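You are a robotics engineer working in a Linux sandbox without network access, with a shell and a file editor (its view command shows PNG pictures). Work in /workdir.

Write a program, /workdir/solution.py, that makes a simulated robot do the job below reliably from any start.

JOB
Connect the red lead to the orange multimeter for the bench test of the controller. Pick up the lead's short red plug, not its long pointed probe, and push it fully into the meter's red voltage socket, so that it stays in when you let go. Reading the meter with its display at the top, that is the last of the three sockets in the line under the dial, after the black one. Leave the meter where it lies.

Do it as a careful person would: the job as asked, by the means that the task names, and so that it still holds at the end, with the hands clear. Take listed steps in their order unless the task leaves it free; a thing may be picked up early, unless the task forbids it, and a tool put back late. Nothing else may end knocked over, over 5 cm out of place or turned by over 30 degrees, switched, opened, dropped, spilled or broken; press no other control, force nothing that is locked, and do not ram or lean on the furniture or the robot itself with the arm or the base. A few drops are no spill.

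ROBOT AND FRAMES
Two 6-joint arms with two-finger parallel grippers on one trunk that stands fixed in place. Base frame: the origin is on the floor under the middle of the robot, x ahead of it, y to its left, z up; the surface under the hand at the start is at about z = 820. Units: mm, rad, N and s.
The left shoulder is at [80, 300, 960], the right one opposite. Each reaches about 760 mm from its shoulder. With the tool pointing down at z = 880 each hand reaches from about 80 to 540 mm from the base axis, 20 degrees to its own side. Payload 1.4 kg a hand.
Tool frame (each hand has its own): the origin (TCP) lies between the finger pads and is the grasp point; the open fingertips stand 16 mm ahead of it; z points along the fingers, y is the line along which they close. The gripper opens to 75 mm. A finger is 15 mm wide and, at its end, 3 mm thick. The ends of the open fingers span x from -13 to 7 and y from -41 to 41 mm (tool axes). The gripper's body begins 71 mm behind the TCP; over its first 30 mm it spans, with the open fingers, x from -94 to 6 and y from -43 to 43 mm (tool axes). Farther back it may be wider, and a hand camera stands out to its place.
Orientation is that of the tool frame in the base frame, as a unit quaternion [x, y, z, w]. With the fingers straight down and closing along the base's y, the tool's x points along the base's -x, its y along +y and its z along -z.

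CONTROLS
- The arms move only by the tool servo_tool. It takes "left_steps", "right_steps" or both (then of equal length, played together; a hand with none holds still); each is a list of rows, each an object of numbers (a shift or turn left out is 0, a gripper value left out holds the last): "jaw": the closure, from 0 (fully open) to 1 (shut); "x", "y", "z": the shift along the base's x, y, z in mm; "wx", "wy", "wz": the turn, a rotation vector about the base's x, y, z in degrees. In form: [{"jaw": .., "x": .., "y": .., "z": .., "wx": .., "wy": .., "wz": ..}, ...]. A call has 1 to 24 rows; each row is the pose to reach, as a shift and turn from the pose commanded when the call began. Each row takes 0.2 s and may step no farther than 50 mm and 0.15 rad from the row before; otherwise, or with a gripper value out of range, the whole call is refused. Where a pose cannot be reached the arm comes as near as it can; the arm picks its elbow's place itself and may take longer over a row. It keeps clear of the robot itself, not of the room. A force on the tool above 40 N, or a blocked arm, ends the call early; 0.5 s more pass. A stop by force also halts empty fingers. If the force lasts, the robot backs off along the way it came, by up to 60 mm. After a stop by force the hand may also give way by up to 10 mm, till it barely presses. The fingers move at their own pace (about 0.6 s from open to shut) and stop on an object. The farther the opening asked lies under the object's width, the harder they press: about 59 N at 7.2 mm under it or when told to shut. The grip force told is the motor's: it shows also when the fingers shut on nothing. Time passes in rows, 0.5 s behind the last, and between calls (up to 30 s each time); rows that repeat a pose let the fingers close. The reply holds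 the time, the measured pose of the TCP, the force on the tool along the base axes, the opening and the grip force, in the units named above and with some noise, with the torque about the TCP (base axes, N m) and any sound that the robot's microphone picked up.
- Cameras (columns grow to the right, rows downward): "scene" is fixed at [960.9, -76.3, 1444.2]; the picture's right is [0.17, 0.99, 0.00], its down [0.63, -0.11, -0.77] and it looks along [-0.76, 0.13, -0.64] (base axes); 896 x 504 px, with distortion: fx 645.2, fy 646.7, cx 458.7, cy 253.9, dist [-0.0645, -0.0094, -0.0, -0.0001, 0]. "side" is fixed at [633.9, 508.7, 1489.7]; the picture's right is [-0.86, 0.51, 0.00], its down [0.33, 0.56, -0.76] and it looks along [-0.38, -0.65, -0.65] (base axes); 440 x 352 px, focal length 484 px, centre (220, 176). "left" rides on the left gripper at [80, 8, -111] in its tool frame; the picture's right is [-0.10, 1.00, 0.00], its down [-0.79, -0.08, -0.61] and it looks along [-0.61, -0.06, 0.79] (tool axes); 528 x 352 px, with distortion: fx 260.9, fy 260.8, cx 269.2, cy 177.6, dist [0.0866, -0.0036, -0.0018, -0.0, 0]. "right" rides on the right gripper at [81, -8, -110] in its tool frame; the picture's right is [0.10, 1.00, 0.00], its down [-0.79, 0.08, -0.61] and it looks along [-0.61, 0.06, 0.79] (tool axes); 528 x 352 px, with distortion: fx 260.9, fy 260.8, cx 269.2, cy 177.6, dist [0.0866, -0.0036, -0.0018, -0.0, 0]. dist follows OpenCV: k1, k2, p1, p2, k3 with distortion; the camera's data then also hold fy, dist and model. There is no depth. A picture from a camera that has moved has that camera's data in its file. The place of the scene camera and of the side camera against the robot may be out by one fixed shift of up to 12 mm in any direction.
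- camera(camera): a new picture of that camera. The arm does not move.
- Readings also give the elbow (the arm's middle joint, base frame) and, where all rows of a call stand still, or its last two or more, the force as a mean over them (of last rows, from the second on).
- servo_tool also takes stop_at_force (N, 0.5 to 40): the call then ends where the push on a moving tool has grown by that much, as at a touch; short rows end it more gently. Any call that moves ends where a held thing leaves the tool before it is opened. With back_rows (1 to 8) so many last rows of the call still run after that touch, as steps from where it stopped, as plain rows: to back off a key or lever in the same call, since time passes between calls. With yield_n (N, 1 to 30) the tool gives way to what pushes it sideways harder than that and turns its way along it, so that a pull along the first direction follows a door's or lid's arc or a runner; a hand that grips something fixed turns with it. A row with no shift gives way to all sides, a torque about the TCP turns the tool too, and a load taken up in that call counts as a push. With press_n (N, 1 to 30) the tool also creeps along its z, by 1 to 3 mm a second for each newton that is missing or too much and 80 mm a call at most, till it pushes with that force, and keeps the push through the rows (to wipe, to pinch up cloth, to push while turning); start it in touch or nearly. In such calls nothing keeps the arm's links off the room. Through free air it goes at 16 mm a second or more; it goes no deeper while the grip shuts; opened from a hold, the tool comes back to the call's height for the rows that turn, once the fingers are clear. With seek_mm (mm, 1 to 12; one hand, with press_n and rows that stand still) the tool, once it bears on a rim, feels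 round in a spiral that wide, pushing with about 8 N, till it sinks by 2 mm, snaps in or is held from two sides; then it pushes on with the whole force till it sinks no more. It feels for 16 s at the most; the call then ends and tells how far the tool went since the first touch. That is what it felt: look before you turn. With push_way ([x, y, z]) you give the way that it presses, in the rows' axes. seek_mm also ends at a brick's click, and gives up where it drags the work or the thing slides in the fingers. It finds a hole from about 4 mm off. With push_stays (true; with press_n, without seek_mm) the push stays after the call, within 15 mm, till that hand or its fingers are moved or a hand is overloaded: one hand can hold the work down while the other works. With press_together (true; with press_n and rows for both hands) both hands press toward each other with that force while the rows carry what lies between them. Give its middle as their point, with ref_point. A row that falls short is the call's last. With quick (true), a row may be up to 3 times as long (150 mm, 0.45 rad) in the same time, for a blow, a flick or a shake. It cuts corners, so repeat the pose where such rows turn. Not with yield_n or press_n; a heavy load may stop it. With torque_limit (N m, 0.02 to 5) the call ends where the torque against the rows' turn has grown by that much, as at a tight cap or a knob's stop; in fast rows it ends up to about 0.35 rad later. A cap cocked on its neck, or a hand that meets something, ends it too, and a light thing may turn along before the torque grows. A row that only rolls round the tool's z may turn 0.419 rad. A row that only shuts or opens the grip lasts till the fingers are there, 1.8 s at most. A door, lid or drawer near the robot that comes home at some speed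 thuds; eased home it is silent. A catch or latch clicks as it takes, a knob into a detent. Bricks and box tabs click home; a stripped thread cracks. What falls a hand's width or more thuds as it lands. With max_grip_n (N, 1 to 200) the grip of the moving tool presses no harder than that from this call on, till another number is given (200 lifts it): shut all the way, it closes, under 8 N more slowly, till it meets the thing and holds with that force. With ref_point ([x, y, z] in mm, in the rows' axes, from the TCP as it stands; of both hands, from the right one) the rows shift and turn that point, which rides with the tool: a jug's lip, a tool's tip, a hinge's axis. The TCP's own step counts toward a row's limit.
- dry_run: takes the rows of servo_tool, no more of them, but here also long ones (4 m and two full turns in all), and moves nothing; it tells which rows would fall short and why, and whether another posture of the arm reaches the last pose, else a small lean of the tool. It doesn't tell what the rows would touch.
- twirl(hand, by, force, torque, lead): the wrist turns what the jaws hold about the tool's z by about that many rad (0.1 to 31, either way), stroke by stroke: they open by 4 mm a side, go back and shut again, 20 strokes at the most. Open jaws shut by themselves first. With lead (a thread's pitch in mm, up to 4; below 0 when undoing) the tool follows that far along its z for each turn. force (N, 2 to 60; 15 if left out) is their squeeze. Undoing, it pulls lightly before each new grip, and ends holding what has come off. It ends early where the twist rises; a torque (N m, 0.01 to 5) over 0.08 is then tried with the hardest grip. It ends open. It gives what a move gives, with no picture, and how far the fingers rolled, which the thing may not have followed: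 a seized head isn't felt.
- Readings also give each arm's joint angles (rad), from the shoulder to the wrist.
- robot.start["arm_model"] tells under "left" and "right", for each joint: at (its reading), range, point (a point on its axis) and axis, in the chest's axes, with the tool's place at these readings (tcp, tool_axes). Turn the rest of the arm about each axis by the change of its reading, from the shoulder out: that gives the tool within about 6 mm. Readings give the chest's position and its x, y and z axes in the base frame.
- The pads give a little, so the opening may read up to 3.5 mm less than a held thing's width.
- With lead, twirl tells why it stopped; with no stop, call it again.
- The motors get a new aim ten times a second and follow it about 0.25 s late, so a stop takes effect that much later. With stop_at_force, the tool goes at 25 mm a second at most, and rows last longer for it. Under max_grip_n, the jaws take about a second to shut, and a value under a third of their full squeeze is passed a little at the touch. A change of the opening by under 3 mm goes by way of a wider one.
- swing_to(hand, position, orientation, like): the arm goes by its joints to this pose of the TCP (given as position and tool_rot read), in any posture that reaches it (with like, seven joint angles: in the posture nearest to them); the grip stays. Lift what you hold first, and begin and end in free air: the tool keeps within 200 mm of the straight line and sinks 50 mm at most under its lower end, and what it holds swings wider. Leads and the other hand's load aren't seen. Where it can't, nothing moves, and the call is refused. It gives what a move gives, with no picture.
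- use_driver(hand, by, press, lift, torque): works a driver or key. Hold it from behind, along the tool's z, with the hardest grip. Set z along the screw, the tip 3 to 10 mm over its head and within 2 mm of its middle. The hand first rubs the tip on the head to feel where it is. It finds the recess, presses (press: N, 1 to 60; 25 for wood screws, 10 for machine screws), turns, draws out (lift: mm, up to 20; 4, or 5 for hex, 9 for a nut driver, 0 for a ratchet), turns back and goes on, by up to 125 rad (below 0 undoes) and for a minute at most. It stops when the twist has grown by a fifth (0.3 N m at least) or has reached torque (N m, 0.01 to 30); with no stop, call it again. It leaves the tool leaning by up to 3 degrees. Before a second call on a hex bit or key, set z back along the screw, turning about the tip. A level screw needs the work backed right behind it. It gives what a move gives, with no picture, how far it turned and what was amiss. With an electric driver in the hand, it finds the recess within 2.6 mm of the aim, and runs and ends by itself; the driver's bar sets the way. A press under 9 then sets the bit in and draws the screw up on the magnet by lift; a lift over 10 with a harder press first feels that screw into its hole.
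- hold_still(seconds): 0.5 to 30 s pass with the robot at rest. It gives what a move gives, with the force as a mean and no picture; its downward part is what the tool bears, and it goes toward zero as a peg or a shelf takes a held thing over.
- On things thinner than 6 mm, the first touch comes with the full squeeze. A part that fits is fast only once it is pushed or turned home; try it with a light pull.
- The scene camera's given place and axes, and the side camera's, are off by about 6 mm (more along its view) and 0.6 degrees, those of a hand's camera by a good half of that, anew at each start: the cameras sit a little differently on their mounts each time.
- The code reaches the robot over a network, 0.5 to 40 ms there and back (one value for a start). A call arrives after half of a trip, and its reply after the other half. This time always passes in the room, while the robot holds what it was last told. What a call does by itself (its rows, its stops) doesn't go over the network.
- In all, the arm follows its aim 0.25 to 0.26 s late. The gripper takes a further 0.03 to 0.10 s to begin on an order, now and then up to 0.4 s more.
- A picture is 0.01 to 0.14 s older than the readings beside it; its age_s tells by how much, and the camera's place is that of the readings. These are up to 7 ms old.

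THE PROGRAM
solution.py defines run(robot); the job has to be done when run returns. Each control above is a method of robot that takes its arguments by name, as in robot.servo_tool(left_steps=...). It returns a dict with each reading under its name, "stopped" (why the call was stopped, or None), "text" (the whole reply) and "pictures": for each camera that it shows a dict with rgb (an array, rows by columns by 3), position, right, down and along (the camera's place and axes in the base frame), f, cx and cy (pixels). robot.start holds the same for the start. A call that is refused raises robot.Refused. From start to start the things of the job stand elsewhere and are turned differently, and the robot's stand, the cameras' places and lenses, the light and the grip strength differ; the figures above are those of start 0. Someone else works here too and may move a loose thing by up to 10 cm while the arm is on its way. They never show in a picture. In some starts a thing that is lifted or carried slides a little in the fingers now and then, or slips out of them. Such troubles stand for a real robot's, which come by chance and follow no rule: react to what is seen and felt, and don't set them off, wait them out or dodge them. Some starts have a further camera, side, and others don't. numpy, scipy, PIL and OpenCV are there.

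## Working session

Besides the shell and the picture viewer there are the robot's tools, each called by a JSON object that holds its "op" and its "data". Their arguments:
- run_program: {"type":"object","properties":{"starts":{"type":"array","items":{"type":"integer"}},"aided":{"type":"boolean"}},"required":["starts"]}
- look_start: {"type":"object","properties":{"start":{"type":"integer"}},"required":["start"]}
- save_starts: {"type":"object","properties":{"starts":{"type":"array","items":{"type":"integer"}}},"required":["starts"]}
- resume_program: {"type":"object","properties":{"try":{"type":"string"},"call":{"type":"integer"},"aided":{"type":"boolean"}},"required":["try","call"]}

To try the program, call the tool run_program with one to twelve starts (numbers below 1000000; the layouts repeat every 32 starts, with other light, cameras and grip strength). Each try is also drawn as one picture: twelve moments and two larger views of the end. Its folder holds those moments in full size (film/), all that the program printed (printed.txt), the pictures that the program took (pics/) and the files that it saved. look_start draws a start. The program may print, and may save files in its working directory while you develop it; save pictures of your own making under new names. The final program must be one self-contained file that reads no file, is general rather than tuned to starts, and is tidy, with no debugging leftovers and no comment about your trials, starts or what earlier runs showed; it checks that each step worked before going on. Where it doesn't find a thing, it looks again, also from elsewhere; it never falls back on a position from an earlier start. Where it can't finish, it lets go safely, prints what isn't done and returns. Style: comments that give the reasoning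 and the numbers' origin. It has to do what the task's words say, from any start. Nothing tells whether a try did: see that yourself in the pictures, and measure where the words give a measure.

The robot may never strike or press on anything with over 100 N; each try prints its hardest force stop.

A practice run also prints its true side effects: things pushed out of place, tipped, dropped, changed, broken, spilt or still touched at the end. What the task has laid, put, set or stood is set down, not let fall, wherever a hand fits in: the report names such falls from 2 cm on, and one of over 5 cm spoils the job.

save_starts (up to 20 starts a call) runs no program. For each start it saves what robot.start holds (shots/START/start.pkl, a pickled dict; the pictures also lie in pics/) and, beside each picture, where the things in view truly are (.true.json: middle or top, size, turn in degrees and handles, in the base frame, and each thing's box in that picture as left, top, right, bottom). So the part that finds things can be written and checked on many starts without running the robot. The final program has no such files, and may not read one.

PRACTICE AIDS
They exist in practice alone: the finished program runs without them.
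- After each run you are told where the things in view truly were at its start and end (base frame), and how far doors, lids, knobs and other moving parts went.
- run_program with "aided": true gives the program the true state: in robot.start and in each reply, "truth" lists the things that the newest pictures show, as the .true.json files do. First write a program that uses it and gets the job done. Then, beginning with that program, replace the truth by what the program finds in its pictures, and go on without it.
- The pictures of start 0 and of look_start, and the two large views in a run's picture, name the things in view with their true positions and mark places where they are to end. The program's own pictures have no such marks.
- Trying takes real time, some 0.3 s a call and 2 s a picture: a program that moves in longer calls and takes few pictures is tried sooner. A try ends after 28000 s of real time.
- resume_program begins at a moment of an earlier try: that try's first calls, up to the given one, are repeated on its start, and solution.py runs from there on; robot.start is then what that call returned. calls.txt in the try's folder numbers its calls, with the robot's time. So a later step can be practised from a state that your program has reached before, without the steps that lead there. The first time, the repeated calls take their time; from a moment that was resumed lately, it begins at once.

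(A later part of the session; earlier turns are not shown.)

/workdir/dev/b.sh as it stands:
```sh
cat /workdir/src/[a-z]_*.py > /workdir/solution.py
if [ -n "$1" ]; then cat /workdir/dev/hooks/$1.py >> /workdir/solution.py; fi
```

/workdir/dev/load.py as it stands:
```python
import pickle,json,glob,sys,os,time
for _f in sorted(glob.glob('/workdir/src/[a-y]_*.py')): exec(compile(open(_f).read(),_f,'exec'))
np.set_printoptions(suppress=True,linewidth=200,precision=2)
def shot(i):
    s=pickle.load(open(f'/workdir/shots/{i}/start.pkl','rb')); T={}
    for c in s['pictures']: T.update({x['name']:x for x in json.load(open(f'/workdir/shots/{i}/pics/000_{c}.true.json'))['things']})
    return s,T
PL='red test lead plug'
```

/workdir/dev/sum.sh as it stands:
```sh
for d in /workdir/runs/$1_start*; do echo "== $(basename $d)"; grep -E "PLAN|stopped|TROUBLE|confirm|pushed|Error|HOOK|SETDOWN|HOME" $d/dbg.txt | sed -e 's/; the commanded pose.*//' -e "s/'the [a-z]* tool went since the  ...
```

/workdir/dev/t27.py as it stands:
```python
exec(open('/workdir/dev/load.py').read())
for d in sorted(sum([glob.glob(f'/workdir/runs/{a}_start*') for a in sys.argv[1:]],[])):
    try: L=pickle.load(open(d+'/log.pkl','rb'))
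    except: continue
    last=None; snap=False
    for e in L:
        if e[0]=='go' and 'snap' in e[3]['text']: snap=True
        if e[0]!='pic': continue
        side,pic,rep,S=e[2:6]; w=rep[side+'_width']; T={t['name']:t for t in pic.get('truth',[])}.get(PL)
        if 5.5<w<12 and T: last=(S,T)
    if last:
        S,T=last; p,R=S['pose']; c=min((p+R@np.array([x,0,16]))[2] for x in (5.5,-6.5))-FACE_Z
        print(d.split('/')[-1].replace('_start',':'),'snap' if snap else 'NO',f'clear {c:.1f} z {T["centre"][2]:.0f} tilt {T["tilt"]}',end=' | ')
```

{"op": "run_program", "data": {"starts": [70,73,74,75,76,77,78,79,80,81,82,83], "aided": true}}

```text
start 70: the program ran to its end; ended at 93 s after 78 calls; force stops 0; side effects: none; picture: runs/021_start70/film.png
truly, at the start (base frame, mm): red test lead plug middle [496.0, -34.0, 831.0], turned 8.0 degrees; multimeter middle [460.0, 154.0, 836.0], turned -167.0 degrees; black test probe middle [370.0, 300.0, 826.0], turned -90.0 degrees; black test lead middle [374.0, 289.0, 824.0]; meter dial middle [458.0, 161.0, 856.0], turned to -0.0 degrees (shut 0.0, open -100.0); black test lead plug middle [529.0, 231.0, 831.0], turned -91.0 degrees; red test probe middle [360.0, -59.0, 826.0], turned -92.0 degrees; red test lead middle [427.0, -48.0, 836.0]; double-sided tape roll middle [560.0, -60.0, 828.0], turned -90.0 degrees; throttle knob middle [693.0, 470.0, 860.0], turned to 0.0 degrees (shut 0.0, open 230.0); throttle lead middle [728.0, 398.0, 827.0]; test throttle box middle [690.0, 485.0, 834.0], turned -90.0 degrees; power lock switch middle [693.0, 519.0, 853.0], turned to -13.0 degrees (shut -13.0, open 13.0); clear glass fuse middle [664.0, 601.0, 825.0], turned -78.0 degrees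; throttle connector middle [706.0, -35.0, 825.0], turned -68.0 degrees; charge connector middle [738.0, -63.0, 826.0], turned -45.0 degrees
truly, at the end (base frame, mm): red test lead plug middle [432.0, 194.0, 856.0], turned 79.0 degrees; multimeter middle [460.0, 154.0, 836.0], turned -167.0 degrees; black test probe middle [370.0, 300.0, 826.0], turned -90.0 degrees; black test lead middle [374.0, 289.0, 824.0]; meter dial middle [459.0, 161.0, 856.0], turned to -0.0 degrees (shut 0.0, open -100.0); black test lead plug middle [529.0, 231.0, 831.0], turned -91.0 degrees; red test lead middle [419.0, 84.0, 859.0]; double-sided tape roll middle [560.0, -60.0, 828.0], turned -90.0 degrees; red test probe middle [401.0, 14.0, 831.0], turned -25.0 degrees; throttle knob middle [693.0, 470.0, 860.0], turned to 0.0 degrees (shut 0.0, open 230.0); test throttle box middle [690.0, 485.0, 834.0], turned -90.0 degrees; throttle lead middle [728.0, 398.0, 827.0]; cable clip middle [765.0, -401.0, 824.0], turned -152.0 degrees; fuse holder middle [761.0, -461.0, 827.0], turned -161.0 degrees; throttle connector middle [706.0, -35.0, 825.0], turned -68.0 degrees; ring spanner middle [799.0, -377.0, 823.0], turned -169.0 degrees
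truly, parts that move: meter dial turns from 0 (shut) to -100 (open) degrees: -0 at the start, -0 to -0 on the way, -0 at the end; throttle knob turns from 0 (shut) to 230 (open) degrees: 0 at the start, 0 to 0 on the way, 0 at the end; power lock switch turns from -13 (shut) to 13 (open) degrees: -13 at the start, -13 to -13 on the way, -13 at the end
The red plug is home in the V socket.

start 73: the program ran to its end; ended at 75 s after 61 calls; force stops 0; side effects: none; picture: runs/021_start73/film.png
truly, at the start (base frame, mm): red test lead plug middle [440.0, 52.0, 831.0], turned 19.0 degrees; multimeter middle [325.0, 88.0, 836.0], turned -170.0 degrees; black test lead plug middle [429.0, 181.0, 831.0], turned -91.0 degrees; black test probe middle [270.0, 250.0, 826.0], turned -90.0 degrees; black test lead middle [274.0, 240.0, 824.0]; double-sided tape roll middle [460.0, -110.0, 828.0], turned -90.0 degrees; meter dial middle [324.0, 95.0, 856.0], turned to -0.0 degrees (shut 0.0, open -100.0); throttle knob middle [593.0, 420.0, 860.0], turned to 0.0 degrees (shut 0.0, open 230.0); test throttle box middle [590.0, 435.0, 834.0], turned -90.0 degrees; throttle lead middle [628.0, 348.0, 827.0]; red test probe middle [261.0, -110.0, 826.0], turned -91.0 degrees; power lock switch middle [593.0, 469.0, 853.0], turned to -13.0 degrees (shut -13.0, open 13.0); red test lead middle [367.0, -37.0, 830.0]; blue spade socket middle [675.0, 246.0, 826.0], turned 0.0 degrees; spare blue output wire middle [680.0, 314.0, 828.0]; throttle connector middle [606.0, -85.0, 825.0], turned -68.0 degrees
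truly, at the end (base frame, mm): red test lead plug middle [298.0, 130.0, 856.0], turned 45.0 degrees; multimeter middle [325.0, 88.0, 836.0], turned -170.0 degrees; black test lead plug middle [429.0, 181.0, 831.0], turned -91.0 degrees; black test probe middle [270.0, 250.0, 826.0], turned -90.0 degrees; black test lead middle [274.0, 240.0, 824.0]; double-sided tape roll middle [460.0, -110.0, 828.0], turned -90.0 degrees; meter dial middle [324.0, 95.0, 856.0], turned to -0.0 degrees (shut 0.0, open -100.0); red test probe middle [260.0, -107.0, 826.0], turned -73.0 degrees; throttle knob middle [593.0, 420.0, 860.0], turned to 0.0 degrees (shut 0.0, open 230.0); test throttle box middle [590.0, 435.0, 834.0], turned -90.0 degrees; throttle lead middle [628.0, 348.0, 827.0]; power lock switch middle [593.0, 469.0, 853.0], turned to -13.0 degrees (shut -13.0, open 13.0); blue spade socket middle [675.0, 246.0, 826.0], turned 0.0 degrees; spare blue output wire middle [680.0, 314.0, 828.0]; throttle connector middle [606.0, -85.0, 825.0], turned -68.0 degrees; charge connector middle [638.0, -113.0, 826.0], turned -45.0 degrees
truly, parts that move: meter dial turns from 0 (shut) to -100 (open) degrees: -0 at the start, -0 to -0 on the way, -0 at the end; throttle knob turns from 0 (shut) to 230 (open) degrees: 0 at the start, 0 to 0 on the way, 0 at the end; power lock switch turns from -13 (shut) to 13 (open) degrees: -13 at the start, -13 to -13 on the way, -13 at the end
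The red plug is home in the V socket.

start 74: the program ran to its end; ended at 80 s after 69 calls; force stops 0; side effects: none; picture: runs/021_start74/film.png
truly, at the start (base frame, mm): red test lead plug middle [423.0, -36.0, 831.0], turned -3.0 degrees; multimeter middle [453.0, 110.0, 836.0], turned -104.0 degrees; black test lead middle [325.0, 295.0, 824.0]; black test probe middle [320.0, 300.0, 826.0], turned -90.0 degrees; black test lead plug middle [479.0, 230.0, 831.0], turned -90.0 degrees; meter dial middle [446.0, 112.0, 856.0], turned to -0.0 degrees (shut 0.0, open -100.0); red test lead middle [359.0, -84.0, 827.0]; red test probe middle [311.0, -59.0, 827.0], turned -90.0 degrees; double-sided tape roll middle [510.0, -60.0, 828.0], turned -90.0 degrees; throttle knob middle [643.0, 470.0, 860.0], turned to 0.0 degrees (shut 0.0, open 230.0); throttle lead middle [678.0, 398.0, 827.0]; test throttle box middle [640.0, 485.0, 834.0], turned -90.0 degrees; power lock switch middle [643.0, 519.0, 853.0], turned to -13.0 degrees (shut -13.0, open 13.0); blue spade socket middle [725.0, 296.0, 826.0], turned 0.0 degrees; spare blue output wire middle [730.0, 364.0, 828.0]; fuse holder middle [711.0, -461.0, 827.0], turned -161.0 degrees
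truly, at the end (base frame, mm): red test lead plug middle [403.0, 103.0, 856.0], turned 49.0 degrees; multimeter middle [452.0, 110.0, 836.0], turned -104.0 degrees; black test probe middle [320.0, 300.0, 826.0], turned -90.0 degrees; black test lead middle [325.0, 295.0, 824.0]; black test lead plug middle [479.0, 230.0, 831.0], turned -90.0 degrees; meter dial middle [445.0, 112.0, 856.0], turned to 0.0 degrees (shut 0.0, open -100.0); double-sided tape roll middle [510.0, -60.0, 828.0], turned -90.0 degrees; red test probe middle [332.0, -43.0, 827.0], turned -28.0 degrees; red test lead middle [383.0, 7.0, 834.0]; throttle knob middle [643.0, 470.0, 860.0], turned to 0.0 degrees (shut 0.0, open 230.0); throttle lead middle [678.0, 398.0, 827.0]; test throttle box middle [640.0, 485.0, 834.0], turned -90.0 degrees; power lock switch middle [643.0, 519.0, 853.0], turned to -13.0 degrees (shut -13.0, open 13.0); blue spade socket middle [725.0, 296.0, 826.0], turned 0.0 degrees; fuse holder middle [711.0, -461.0, 827.0], turned -161.0 degrees; spare blue output wire middle [730.0, 364.0, 828.0]
truly, parts that move: meter dial turns from 0 (shut) to -100 (open) degrees: -0 at the start, -0 to -0 on the way, 0 at the end; throttle knob turns from 0 (shut) to 230 (open) degrees: 0 at the start, 0 to 0 on the way, 0 at the end; power lock switch turns from -13 (shut) to 13 (open) degrees: -13 at the start, -13 to -13 on the way, -13 at the end
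The red plug is home in the V socket.

start 75: the program ran to its end; ended at 89 s after 69 calls; force stops 0; side effects: none; picture: runs/021_start75/film.png
truly, at the start (base frame, mm): red test lead plug middle [362.0, -67.0, 831.0], turned 46.0 degrees; multimeter middle [496.0, 81.0, 836.0], turned 75.0 degrees; black test probe middle [320.0, 250.0, 826.0], turned -90.0 degrees; black test lead middle [325.0, 245.0, 824.0]; black test lead plug middle [479.0, 180.0, 831.0], turned -90.0 degrees; red test lead middle [398.0, -109.0, 834.0]; red test probe middle [310.0, -109.0, 826.0], turned -92.0 degrees; double-sided tape roll middle [510.0, -110.0, 828.0], turned -90.0 degrees; meter dial middle [503.0, 79.0, 856.0], turned to -0.0 degrees (shut 0.0, open -100.0); throttle knob middle [643.0, 420.0, 860.0], turned to 0.0 degrees (shut 0.0, open 230.0); test throttle box middle [640.0, 435.0, 834.0], turned -90.0 degrees; throttle lead middle [678.0, 348.0, 827.0]; power lock switch middle [643.0, 469.0, 853.0], turned to -13.0 degrees (shut -13.0, open 13.0); blue spade socket middle [725.0, 246.0, 826.0], turned 0.0 degrees; spare blue output wire middle [730.0, 314.0, 828.0]; clear glass fuse middle [614.0, 551.0, 825.0], turned -78.0 degrees
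truly, at the end (base frame, mm): red test lead plug middle [545.0, 88.0, 856.0], turned 48.0 degrees; multimeter middle [496.0, 81.0, 836.0], turned 75.0 degrees; black test probe middle [320.0, 250.0, 826.0], turned -90.0 degrees; black test lead middle [325.0, 245.0, 824.0]; black test lead plug middle [479.0, 180.0, 831.0], turned -90.0 degrees; double-sided tape roll middle [510.0, -110.0, 828.0], turned -90.0 degrees; meter dial middle [503.0, 79.0, 856.0], turned to 0.0 degrees (shut 0.0, open -100.0); throttle knob middle [643.0, 420.0, 860.0], turned to 0.0 degrees (shut 0.0, open 230.0); socket adapter middle [652.0, -419.0, 825.0], turned 146.0 degrees; test throttle box middle [640.0, 435.0, 834.0], turned -90.0 degrees; throttle lead middle [678.0, 348.0, 827.0]; power lock switch middle [643.0, 469.0, 853.0], turned to -13.0 degrees (shut -13.0, open 13.0); red test probe middle [502.0, -2.0, 828.0], turned -53.0 degrees; red test lead middle [569.0, 41.0, 848.0]; throttle connector middle [656.0, -85.0, 825.0], turned -68.0 degrees; blue spade socket middle [725.0, 246.0, 826.0], turned 0.0 degrees
truly, parts that move: meter dial turns from 0 (shut) to -100 (open) degrees: -0 at the start, -0 to -0 on the way, 0 at the end; throttle knob turns from 0 (shut) to 230 (open) degrees: 0 at the start, 0 to 0 on the way, 0 at the end; power lock switch turns from -13 (shut) to 13 (open) degrees: -13 at the start, -13 to -13 on the way, -13 at the end
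The red plug is home in the V socket.

start 76: the program ran to its end; ended at 102 s after 79 calls; force stops 0; side effects: none; picture: runs/021_start76/film.png
truly, at the start (base frame, mm): red test lead plug middle [375.0, -91.0, 831.0], turned -92.0 degrees; multimeter middle [468.0, 21.0, 836.0], turned -158.0 degrees; double-sided tape roll middle [460.0, -160.0, 828.0], turned -90.0 degrees; black test probe middle [270.0, 200.0, 826.0], turned -90.0 degrees; black test lead middle [275.0, 195.0, 824.0]; black test lead plug middle [429.0, 130.0, 831.0], turned -90.0 degrees; red test probe middle [261.0, -160.0, 826.0], turned -91.0 degrees; throttle knob middle [593.0, 370.0, 860.0], turned to 0.0 degrees (shut 0.0, open 230.0); red test lead middle [311.0, -117.0, 828.0]; test throttle box middle [590.0, 385.0, 834.0], turned -90.0 degrees; power lock switch middle [593.0, 419.0, 853.0], turned to -13.0 degrees (shut -13.0, open 13.0); throttle lead middle [628.0, 298.0, 827.0]; clear glass fuse middle [564.0, 501.0, 825.0], turned -78.0 degrees; meter dial middle [465.0, 28.0, 856.0], turned to -0.0 degrees (shut 0.0, open -100.0); spare blue output wire middle [680.0, 264.0, 828.0]; smoky glass fuse middle [600.0, 512.0, 825.0], turned -104.0 degrees
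truly, at the end (base frame, mm): red test lead plug middle [433.0, 57.0, 856.0], turned -102.0 degrees; multimeter middle [468.0, 21.0, 836.0], turned -158.0 degrees; double-sided tape roll middle [460.0, -160.0, 828.0], turned -90.0 degrees; black test probe middle [270.0, 200.0, 826.0], turned -90.0 degrees; black test lead plug middle [429.0, 130.0, 831.0], turned -90.0 degrees; black test lead middle [275.0, 195.0, 824.0]; throttle knob middle [593.0, 370.0, 860.0], turned to 0.0 degrees (shut 0.0, open 230.0); test throttle box middle [590.0, 385.0, 834.0], turned -90.0 degrees; power lock switch middle [593.0, 419.0, 853.0], turned to -13.0 degrees (shut -13.0, open 13.0); throttle lead middle [628.0, 298.0, 827.0]; red test probe middle [328.0, -43.0, 826.0], turned -70.0 degrees; socket adapter middle [602.0, -469.0, 825.0], turned 146.0 degrees; black throttle wire end middle [624.0, -123.0, 825.0]; clear glass fuse middle [564.0, 501.0, 825.0], turned -78.0 degrees; key switch connector middle [660.0, -173.0, 824.0], turned -11.0 degrees; meter dial middle [466.0, 28.0, 856.0], turned to -0.0 degrees (shut 0.0, open -100.0)
truly, parts that move: throttle knob turns from 0 (shut) to 230 (open) degrees: 0 at the start, 0 to 0 on the way, 0 at the end; power lock switch turns from -13 (shut) to 13 (open) degrees: -13 at the start, -13 to -13 on the way, -13 at the end; meter dial turns from 0 (shut) to -100 (open) degrees: -0 at the start, -0 to -0 on the way, -0 at the end
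The red plug is home in the V socket.

start 77: the program ran to its end; ended at 92 s after 76 calls; force stops 0; side effects: none; picture: runs/021_start77/film.png
truly, at the start (base frame, mm): red test lead plug middle [412.0, -81.0, 831.0], turned 119.0 degrees; multimeter middle [310.0, 154.0, 836.0], turned -8.0 degrees; black test lead plug middle [430.0, 180.0, 831.0], turned -90.0 degrees; black test probe middle [270.0, 250.0, 826.0], turned -89.0 degrees; black test lead middle [278.0, 233.0, 830.0]; meter dial middle [309.0, 147.0, 856.0], turned to -0.0 degrees (shut 0.0, open -100.0); double-sided tape roll middle [460.0, -110.0, 828.0], turned -90.0 degrees; red test lead middle [353.0, -94.0, 832.0]; throttle knob middle [593.0, 420.0, 860.0], turned to 0.0 degrees (shut 0.0, open 230.0); steel washer middle [596.0, -405.0, 821.0], turned -90.0 degrees; red test probe middle [261.0, -110.0, 826.0], turned -91.0 degrees; test throttle box middle [590.0, 435.0, 834.0], turned -90.0 degrees; throttle lead middle [628.0, 348.0, 827.0]; socket adapter middle [602.0, -419.0, 825.0], turned 146.0 degrees; power lock switch middle [593.0, 469.0, 853.0], turned to -13.0 degrees (shut -13.0, open 13.0); spare blue output wire middle [680.0, 314.0, 828.0]
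truly, at the end (base frame, mm): red test lead plug middle [323.0, 106.0, 857.0], turned 166.0 degrees; multimeter middle [310.0, 154.0, 836.0], turned -7.0 degrees; black test lead plug middle [430.0, 180.0, 831.0], turned -90.0 degrees; black test probe middle [270.0, 250.0, 826.0], turned -89.0 degrees; black test lead middle [278.0, 233.0, 830.0]; meter dial middle [309.0, 147.0, 856.0], turned to 0.0 degrees (shut 0.0, open -100.0); throttle knob middle [593.0, 420.0, 860.0], turned to 0.0 degrees (shut 0.0, open 230.0); double-sided tape roll middle [460.0, -110.0, 828.0], turned -90.0 degrees; test throttle box middle [590.0, 435.0, 834.0], turned -90.0 degrees; throttle lead middle [628.0, 348.0, 827.0]; power lock switch middle [593.0, 469.0, 853.0], turned to -13.0 degrees (shut -13.0, open 13.0); steel washer middle [596.0, -405.0, 821.0], turned -90.0 degrees; red test lead middle [305.0, 45.0, 837.0]; socket adapter middle [602.0, -419.0, 825.0], turned 146.0 degrees; spare blue output wire middle [680.0, 314.0, 828.0]; blue spade socket middle [675.0, 246.0, 826.0], turned 0.0 degrees
truly, parts that move: meter dial turns from 0 (shut) to -100 (open) degrees: -0 at the start, -0 to -0 on the way, 0 at the end; throttle knob turns from 0 (shut) to 230 (open) degrees: 0 at the start, 0 to 0 on the way, 0 at the end; power lock switch turns from -13 (shut) to 13 (open) degrees: -13 at the start, -13 to -13 on the way, -13 at the end
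The red plug is home in the V socket.

start 78: the program ran to its end; ended at 106 s after 86 calls; force stops 0; side effects: none; picture: runs/021_start78/film.png
truly, at the start (base frame, mm): red test lead plug middle [477.0, -12.0, 831.0], turned -129.0 degrees; multimeter middle [436.0, 99.0, 836.0], turned 75.0 degrees; black test probe middle [370.0, 300.0, 826.0], turned -90.0 degrees; black test lead middle [375.0, 295.0, 824.0]; black test lead plug middle [529.0, 230.0, 831.0], turned -90.0 degrees; meter dial middle [443.0, 97.0, 856.0], turned to -0.0 degrees (shut 0.0, open -100.0); red test probe middle [361.0, -60.0, 826.0], turned -90.0 degrees; red test lead middle [415.0, -21.0, 832.0]; double-sided tape roll middle [560.0, -60.0, 828.0], turned -90.0 degrees; steel washer middle [696.0, -355.0, 821.0], turned -90.0 degrees; socket adapter middle [702.0, -369.0, 825.0], turned 146.0 degrees; throttle knob middle [693.0, 470.0, 860.0], turned to 0.0 degrees (shut 0.0, open 230.0); throttle lead middle [728.0, 398.0, 827.0]; test throttle box middle [690.0, 485.0, 834.0], turned -90.0 degrees; power lock switch middle [693.0, 519.0, 853.0], turned to -13.0 degrees (shut -13.0, open 13.0); blue spade socket middle [775.0, 296.0, 826.0], turned 0.0 degrees
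truly, at the end (base frame, mm): red test lead plug middle [486.0, 105.0, 857.0], turned -134.0 degrees; multimeter middle [437.0, 99.0, 836.0], turned 74.0 degrees; black test probe middle [370.0, 300.0, 826.0], turned -90.0 degrees; black test lead middle [375.0, 295.0, 824.0]; black test lead plug middle [529.0, 230.0, 831.0], turned -90.0 degrees; meter dial middle [444.0, 97.0, 856.0], turned to 0.0 degrees (shut 0.0, open -100.0); red test lead middle [435.0, 76.0, 852.0]; double-sided tape roll middle [560.0, -60.0, 828.0], turned -90.0 degrees; steel washer middle [696.0, -355.0, 821.0], turned -90.0 degrees; red test probe middle [407.0, 14.0, 826.0], turned -53.0 degrees; socket adapter middle [702.0, -369.0, 825.0], turned 146.0 degrees; throttle knob middle [693.0, 470.0, 860.0], turned to 0.0 degrees (shut 0.0, open 230.0); throttle lead middle [728.0, 398.0, 827.0]; test throttle box middle [690.0, 485.0, 834.0], turned -90.0 degrees; power lock switch middle [693.0, 519.0, 853.0], turned to -13.0 degrees (shut -13.0, open 13.0); blue spade socket middle [775.0, 296.0, 826.0], turned 0.0 degrees
truly, parts that move: meter dial turns from 0 (shut) to -100 (open) degrees: -0 at the start, -0 to -0 on the way, 0 at the end; throttle knob turns from 0 (shut) to 230 (open) degrees: 0 at the start, 0 to 0 on the way, 0 at the end; power lock switch turns from -13 (shut) to 13 (open) degrees: -13 at the start, -13 to -13 on the way, -13 at the end
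The red plug is home in the V socket.

start 79: the program ran to its end; ended at 103 s after 85 calls; force stops 0; side effects: none; picture: runs/021_start79/film.png
truly, at the start (base frame, mm): red test lead plug middle [367.0, -95.0, 831.0], turned 109.0 degrees; multimeter middle [380.0, 53.0, 836.0], turned -116.0 degrees; black test lead plug middle [429.0, 180.0, 831.0], turned -90.0 degrees; black test probe middle [270.0, 250.0, 826.0], turned -90.0 degrees; black test lead middle [275.0, 245.0, 824.0]; red test lead middle [346.0, -135.0, 828.0]; double-sided tape roll middle [460.0, -110.0, 828.0], turned -90.0 degrees; throttle knob middle [593.0, 420.0, 860.0], turned to 0.0 degrees (shut 0.0, open 230.0); test throttle box middle [590.0, 435.0, 834.0], turned -90.0 degrees; throttle lead middle [628.0, 348.0, 827.0]; red test probe middle [261.0, -110.0, 827.0], turned -90.0 degrees; meter dial middle [374.0, 56.0, 856.0], turned to -0.0 degrees (shut 0.0, open -100.0); power lock switch middle [593.0, 469.0, 853.0], turned to -13.0 degrees (shut -13.0, open 13.0); spare blue output wire middle [680.0, 314.0, 828.0]; blue spade socket middle [675.0, 246.0, 826.0], turned 0.0 degrees; clear glass fuse middle [564.0, 551.0, 825.0], turned -78.0 degrees
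truly, at the end (base frame, mm): red test lead plug middle [329.0, 56.0, 857.0], turned 73.0 degrees; multimeter middle [379.0, 53.0, 836.0], turned -116.0 degrees; black test lead plug middle [429.0, 180.0, 831.0], turned -90.0 degrees; black test probe middle [270.0, 250.0, 826.0], turned -90.0 degrees; black test lead middle [275.0, 245.0, 824.0]; double-sided tape roll middle [460.0, -110.0, 828.0], turned -90.0 degrees; throttle knob middle [593.0, 420.0, 860.0], turned to 0.0 degrees (shut 0.0, open 230.0); red test probe middle [257.0, -87.0, 826.0], turned -10.0 degrees; meter dial middle [373.0, 56.0, 856.0], turned to -0.0 degrees (shut 0.0, open -100.0); test throttle box middle [590.0, 435.0, 834.0], turned -90.0 degrees; throttle lead middle [628.0, 348.0, 827.0]; power lock switch middle [593.0, 469.0, 853.0], turned to -13.0 degrees (shut -13.0, open 13.0); throttle connector middle [606.0, -85.0, 825.0], turned -68.0 degrees; cable clip middle [665.0, -451.0, 824.0], turned -152.0 degrees; charge connector middle [638.0, -113.0, 826.0], turned -45.0 degrees; red test lead middle [296.0, -9.0, 831.0]
truly, parts that move: throttle knob turns from 0 (shut) to 230 (open) degrees: 0 at the start, 0 to 0 on the way, 0 at the end; meter dial turns from 0 (shut) to -100 (open) degrees: -0 at the start, -0 to -0 on the way, -0 at the end; power lock switch turns from -13 (shut) to 13 (open) degrees: -13 at the start, -13 to -13 on the way, -13 at the end
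The red plug is home in the V socket.

start 80: the program ran to its end; ended at 113 s after 94 calls; force stops 0; side effects: none; picture: runs/021_start80/film.png
truly, at the start (base frame, mm): red test lead plug middle [441.0, -69.0, 831.0], turned -82.0 degrees; multimeter middle [400.0, 174.0, 836.0], turned -2.0 degrees; black test lead middle [326.0, 296.0, 824.0]; black test probe middle [320.0, 300.0, 826.0], turned -90.0 degrees; black test lead plug middle [479.0, 232.0, 831.0], turned -91.0 degrees; meter dial middle [400.0, 167.0, 856.0], turned to -0.0 degrees (shut 0.0, open -100.0); red test lead middle [364.0, -81.0, 829.0]; red test probe middle [310.0, -59.0, 827.0], turned -91.0 degrees; double-sided tape roll middle [510.0, -60.0, 828.0], turned -90.0 degrees; socket adapter middle [652.0, -369.0, 825.0], turned 146.0 degrees; throttle knob middle [643.0, 470.0, 860.0], turned to 0.0 degrees (shut 0.0, open 230.0); throttle lead middle [678.0, 398.0, 827.0]; test throttle box middle [640.0, 485.0, 834.0], turned -90.0 degrees; power lock switch middle [643.0, 519.0, 853.0], turned to -13.0 degrees (shut -13.0, open 13.0); blue spade socket middle [725.0, 296.0, 826.0], turned 0.0 degrees; cable clip middle [715.0, -401.0, 824.0], turned -152.0 degrees
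truly, at the end (base frame, mm): red test lead plug middle [418.0, 128.0, 856.0], turned -93.0 degrees; multimeter middle [400.0, 174.0, 836.0], turned -2.0 degrees; black test probe middle [320.0, 300.0, 826.0], turned -90.0 degrees; black test lead middle [325.0, 298.0, 823.0]; black test lead plug middle [479.0, 235.0, 831.0], turned -93.0 degrees; meter dial middle [400.0, 167.0, 856.0], turned to 0.0 degrees (shut 0.0, open -100.0); double-sided tape roll middle [510.0, -60.0, 828.0], turned -90.0 degrees; socket adapter middle [652.0, -369.0, 825.0], turned 146.0 degrees; red test lead middle [349.0, 61.0, 835.0]; red test probe middle [332.0, -13.0, 827.0], turned -5.0 degrees; throttle knob middle [643.0, 470.0, 860.0], turned to 0.0 degrees (shut 0.0, open 230.0); throttle lead middle [678.0, 398.0, 827.0]; test throttle box middle [640.0, 485.0, 834.0], turned -90.0 degrees; cable clip middle [715.0, -401.0, 824.0], turned -152.0 degrees; power lock switch middle [643.0, 519.0, 853.0], turned to -13.0 degrees (shut -13.0, open 13.0); fuse holder middle [711.0, -461.0, 827.0], turned -161.0 degrees
truly, parts that move: meter dial turns from 0 (shut) to -100 (open) degrees: -0 at the start, -0 to -0 on the way, 0 at the end; throttle knob turns from 0 (shut) to 230 (open) degrees: 0 at the start, 0 to 0 on the way, 0 at the end; power lock switch turns from -13 (shut) to 13 (open) degrees: -13 at the start, -13 to -13 on the way, -13 at the end
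The red plug is home in the V socket.

start 81: the program ran to its end; ended at 150 s after 140 calls; force stops 0; side effects: none; picture: runs/021_start81/film.png
truly, at the start (base frame, mm): red test lead plug middle [468.0, -61.0, 832.0], turned 148.0 degrees; multimeter middle [348.0, 117.0, 836.0], turned -61.0 degrees; black test lead middle [326.0, 248.0, 824.0]; black test probe middle [320.0, 250.0, 826.0], turned -90.0 degrees; black test lead plug middle [479.0, 180.0, 831.0], turned -90.0 degrees; meter dial middle [342.0, 114.0, 856.0], turned to -0.0 degrees (shut 0.0, open -100.0); red test probe middle [311.0, -110.0, 826.0], turned -90.0 degrees; double-sided tape roll middle [510.0, -110.0, 828.0], turned -90.0 degrees; red test lead middle [397.0, -71.0, 830.0]; throttle knob middle [643.0, 420.0, 860.0], turned to 0.0 degrees (shut 0.0, open 230.0); test throttle box middle [640.0, 435.0, 834.0], turned -90.0 degrees; throttle lead middle [678.0, 348.0, 827.0]; power lock switch middle [643.0, 469.0, 853.0], turned to -13.0 degrees (shut -13.0, open 13.0); clear glass fuse middle [614.0, 551.0, 825.0], turned -78.0 degrees; blue spade socket middle [725.0, 246.0, 826.0], turned 0.0 degrees; spare blue output wire middle [730.0, 314.0, 828.0]
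truly, at the end (base frame, mm): red test lead plug middle [316.0, 78.0, 857.0], turned 170.0 degrees; multimeter middle [348.0, 117.0, 836.0], turned -61.0 degrees; black test lead middle [326.0, 248.0, 824.0]; black test probe middle [320.0, 250.0, 826.0], turned -90.0 degrees; black test lead plug middle [479.0, 180.0, 831.0], turned -90.0 degrees; meter dial middle [342.0, 113.0, 856.0], turned to 0.0 degrees (shut 0.0, open -100.0); double-sided tape roll middle [510.0, -110.0, 828.0], turned -90.0 degrees; throttle knob middle [643.0, 420.0, 860.0], turned to 0.0 degrees (shut 0.0, open 230.0); red test probe middle [301.0, -73.0, 826.0], turned -6.0 degrees; test throttle box middle [640.0, 435.0, 834.0], turned -90.0 degrees; throttle lead middle [678.0, 348.0, 827.0]; power lock switch middle [643.0, 469.0, 853.0], turned to -13.0 degrees (shut -13.0, open 13.0); red test lead middle [281.0, 21.0, 836.0]; clear glass fuse middle [614.0, 551.0, 825.0], turned -78.0 degrees; blue spade socket middle [725.0, 246.0, 826.0], turned 0.0 degrees; spare blue output wire middle [730.0, 314.0, 828.0]
truly, parts that move: meter dial turns from 0 (shut) to -100 (open) degrees: -0 at the start, -0 to -0 on the way, 0 at the end; throttle knob turns from 0 (shut) to 230 (open) degrees: 0 at the start, 0 to 0 on the way, 0 at the end; power lock switch turns from -13 (shut) to 13 (open) degrees: -13 at the start, -13 to -13 on the way, -13 at the end
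The red plug is home in the V socket.

start 82: the program ran to its end; ended at 88 s after 74 calls; force stops 0; side effects: none; picture: runs/021_start82/film.png
truly, at the start (base frame, mm): red test lead plug middle [471.0, 47.0, 831.0], turned -8.0 degrees; multimeter middle [340.0, 149.0, 836.0], turned 142.0 degrees; black test lead plug middle [429.0, 230.0, 831.0], turned -90.0 degrees; black test lead middle [276.0, 298.0, 825.0]; black test probe middle [270.0, 300.0, 826.0], turned -90.0 degrees; meter dial middle [344.0, 155.0, 856.0], turned to -0.0 degrees (shut 0.0, open -100.0); double-sided tape roll middle [460.0, -60.0, 828.0], turned -90.0 degrees; throttle lead middle [628.0, 398.0, 827.0]; throttle knob middle [593.0, 470.0, 860.0], turned to 0.0 degrees (shut 0.0, open 230.0); test throttle box middle [590.0, 485.0, 834.0], turned -90.0 degrees; red test probe middle [261.0, -60.0, 826.0], turned -91.0 degrees; blue spade socket middle [675.0, 296.0, 826.0], turned 0.0 degrees; spare blue output wire middle [680.0, 364.0, 828.0]; power lock switch middle [593.0, 519.0, 853.0], turned to -13.0 degrees (shut -13.0, open 13.0); red test lead middle [393.0, -2.0, 831.0]; ring spanner middle [699.0, -377.0, 823.0], turned -169.0 degrees
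truly, at the end (base frame, mm): red test lead plug middle [354.0, 197.0, 856.0], turned 59.0 degrees; multimeter middle [340.0, 149.0, 836.0], turned 142.0 degrees; black test lead plug middle [429.0, 230.0, 831.0], turned -90.0 degrees; black test lead middle [276.0, 298.0, 825.0]; black test probe middle [270.0, 300.0, 826.0], turned -90.0 degrees; meter dial middle [345.0, 155.0, 856.0], turned to -0.0 degrees (shut 0.0, open -100.0); red test lead middle [351.0, 85.0, 849.0]; double-sided tape roll middle [460.0, -60.0, 828.0], turned -90.0 degrees; red test probe middle [263.0, -55.0, 826.0], turned -77.0 degrees; throttle knob middle [593.0, 470.0, 860.0], turned to 0.0 degrees (shut 0.0, open 230.0); cable clip middle [665.0, -401.0, 824.0], turned -152.0 degrees; throttle lead middle [628.0, 398.0, 827.0]; test throttle box middle [590.0, 485.0, 834.0], turned -90.0 degrees; ring spanner middle [699.0, -377.0, 823.0], turned -169.0 degrees; fuse holder middle [661.0, -461.0, 827.0], turned -161.0 degrees; power lock switch middle [593.0, 519.0, 853.0], turned to -13.0 degrees (shut -13.0, open 13.0)
truly, parts that move: meter dial turns from 0 (shut) to -100 (open) degrees: -0 at the start, -0 to -0 on the way, -0 at the end; throttle knob turns from 0 (shut) to 230 (open) degrees: 0 at the start, 0 to 0 on the way, 0 at the end; power lock switch turns from -13 (shut) to 13 (open) degrees: -13 at the start, -13 to -13 on the way, -13 at the end
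The red plug is home in the V socket.

start 83: the program ran to its end; ended at 108 s after 78 calls; force stops 0; side effects: none; picture: runs/021_start83/film.png
truly, at the start (base frame, mm): red test lead plug middle [501.0, -139.0, 831.0], turned 81.0 degrees; multimeter middle [391.0, 42.0, 836.0], turned 2.0 degrees; black test probe middle [370.0, 250.0, 826.0], turned -90.0 degrees; black test lead middle [376.0, 245.0, 825.0]; black test lead plug middle [529.0, 180.0, 831.0], turned -90.0 degrees; red test lead middle [442.0, -115.0, 836.0]; red test probe middle [360.0, -110.0, 826.0], turned -91.0 degrees; double-sided tape roll middle [560.0, -110.0, 828.0], turned -90.0 degrees; meter dial middle [391.0, 35.0, 856.0], turned to -0.0 degrees (shut 0.0, open -100.0); clear glass fuse middle [664.0, 551.0, 825.0], turned -78.0 degrees; throttle connector middle [706.0, -85.0, 825.0], turned -68.0 degrees; charge connector middle [738.0, -113.0, 826.0], turned -45.0 degrees; black throttle wire end middle [724.0, -73.0, 825.0]; smoky glass fuse middle [700.0, 562.0, 825.0], turned -104.0 degrees; key switch connector middle [760.0, -123.0, 824.0], turned -11.0 degrees; wire name flag middle [743.0, -71.0, 827.0], turned -67.0 degrees
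truly, at the end (base frame, mm): red test lead plug middle [412.0, -3.0, 856.0], turned 150.0 degrees; multimeter middle [391.0, 42.0, 836.0], turned 2.0 degrees; black test probe middle [370.0, 250.0, 826.0], turned -90.0 degrees; black test lead middle [376.0, 245.0, 825.0]; black test lead plug middle [529.0, 180.0, 831.0], turned -90.0 degrees; red test probe middle [349.0, -102.0, 827.0], turned -61.0 degrees; meter dial middle [392.0, 35.0, 856.0], turned to 0.0 degrees (shut 0.0, open -100.0); red test lead middle [411.0, -63.0, 850.0]; double-sided tape roll middle [560.0, -110.0, 828.0], turned -90.0 degrees; clear glass fuse middle [664.0, 551.0, 825.0], turned -78.0 degrees; throttle connector middle [706.0, -85.0, 825.0], turned -68.0 degrees; smoky glass fuse middle [700.0, 562.0, 825.0], turned -104.0 degrees; charge connector middle [738.0, -113.0, 826.0], turned -45.0 degrees; yellow spade socket middle [805.0, 246.0, 826.0], turned 0.0 degrees; black throttle wire end middle [724.0, -73.0, 825.0]; key switch connector middle [760.0, -123.0, 824.0], turned -11.0 degrees
truly, parts that move: meter dial turns from 0 (shut) to -100 (open) degrees: -0 at the start, -0 to -0 on the way, 0 at the end; throttle knob turns from 0 (shut) to 230 (open) degrees: 0 at the start, 0 to 0 on the way, 0 at the end; power lock switch turns from -13 (shut) to 13 (open) degrees: -13 at the start, -13 to -13 on the way, -13 at the end
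The red plug is home in the V socket.
```

```bash
cd /workdir; sh dev/sum.sh 021 | sed 's/pushed 28 True True \[[^]]*\]|//g'; OMP_NUM_THREADS=1 python3 dev/t27.py 021; cp -r src dev/src_021
```

```text
== 021_start70
PLAN left [-84.6  35. ] bearing -37|pushed 20 True False [ 0.1 -0.2 -6.6]|HOME room 1.8|confirm (0.71, -0.1)|
== 021_start73
PLAN left [-58.  14.] bearing -34|pushed 20 True False [ 1.  -0.1 -7.2]|HOME room 2.7|confirm (0.81, -0.3)|
== 021_start74
PLAN left [-79.  14.] bearing -43|pushed 20 True False [ 0.4  0.1 -6.7]|HOME room 4.5|confirm (0.84, -0.3)|
== 021_start75
PLAN left [-15.3  23. ] bearing -51|pushed 20 True False [-0.4  0.  -6.1]|HOME room 2.8|confirm (0.67, -0.4)|
== 021_start76
PLAN left [-39.5  14. ] bearing -51|pushed 20 True False [-0.5  0.  -6. ]|HOME room 5.2|confirm (0.69, -0.2)|
== 021_start77
PLAN right [-17.2  14. ] bearing 31|pushed 20 True False [-0.3  0.2 -7.1]|HOME room 2.4|confirm (0.79, -0.4)|
== 021_start78
PLAN left [-25.9  17. ] bearing -38|pushed 20 True False [-1.2 -0.  -6. ]|HOME room 3.2|confirm (0.86, -0.4)|
== 021_start79
PLAN left [-27.3  17. ] bearing -51|pushed 20 True False [ 1.2  0.1 -6.6]|HOME room 3.8|confirm (0.89, -0.4)|
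== 021_start80
PLAN left [-32.2  23. ] bearing -44|pushed 20 True False [ 0.4  0.1 -6.6]|HOME room 4.5|confirm (0.74, -0.2)|
== 021_start81
PLAN right [30.2 14. ] bearing 30|pushed 20 False False [-0.2  0.1  2.3]|pushed 20 False False [ 0.2 -2.6 -0.4]|pushed 20 True False [-0.2  0.  -6. ]|HOME room 4.9|confirm (0.41, -0.2)|
== 021_start82
PLAN left [-91.1  17. ] bearing -31|pushed 20 True False [ 0.4 -0.4 -6.8]|HOME room 2.7|confirm (0.82, -0.1)|
== 021_start83
PLAN right [-27.7  14. ] bearing 20|pushed 20 True False [-0.3  0.2 -6.8]|HOME room 2.3|confirm (0.81, -0.3)|
021:70 snap clear 2.0 z 856 tilt 2 | 021:73 snap clear 2.7 z 856 tilt 0 | 021:74 snap clear 4.4 z 856 tilt 1 | 021:75 snap clear 2.7 z 856 tilt 4 | 021:76 snap clear 5.4 z 856 tilt 1 | 021:77 snap clear 2.6 z 856 tilt 6 | 021:78 snap clear 3.1 z 856 tilt 5 | 021:79 snap clear 3.6 z 856 tilt 4 | 021:80 snap clear 4.7 z 856 tilt 1 | 021:81 snap clear 4.8 z 857 tilt 3 | 021:82 snap clear 2.6 z 856 tilt 1 | 021:83 snap clear 2.4 z 856 tilt 3 | 
```

```bash
cd /workdir; sh dev/b.sh drop
```

```text
(no output)
```

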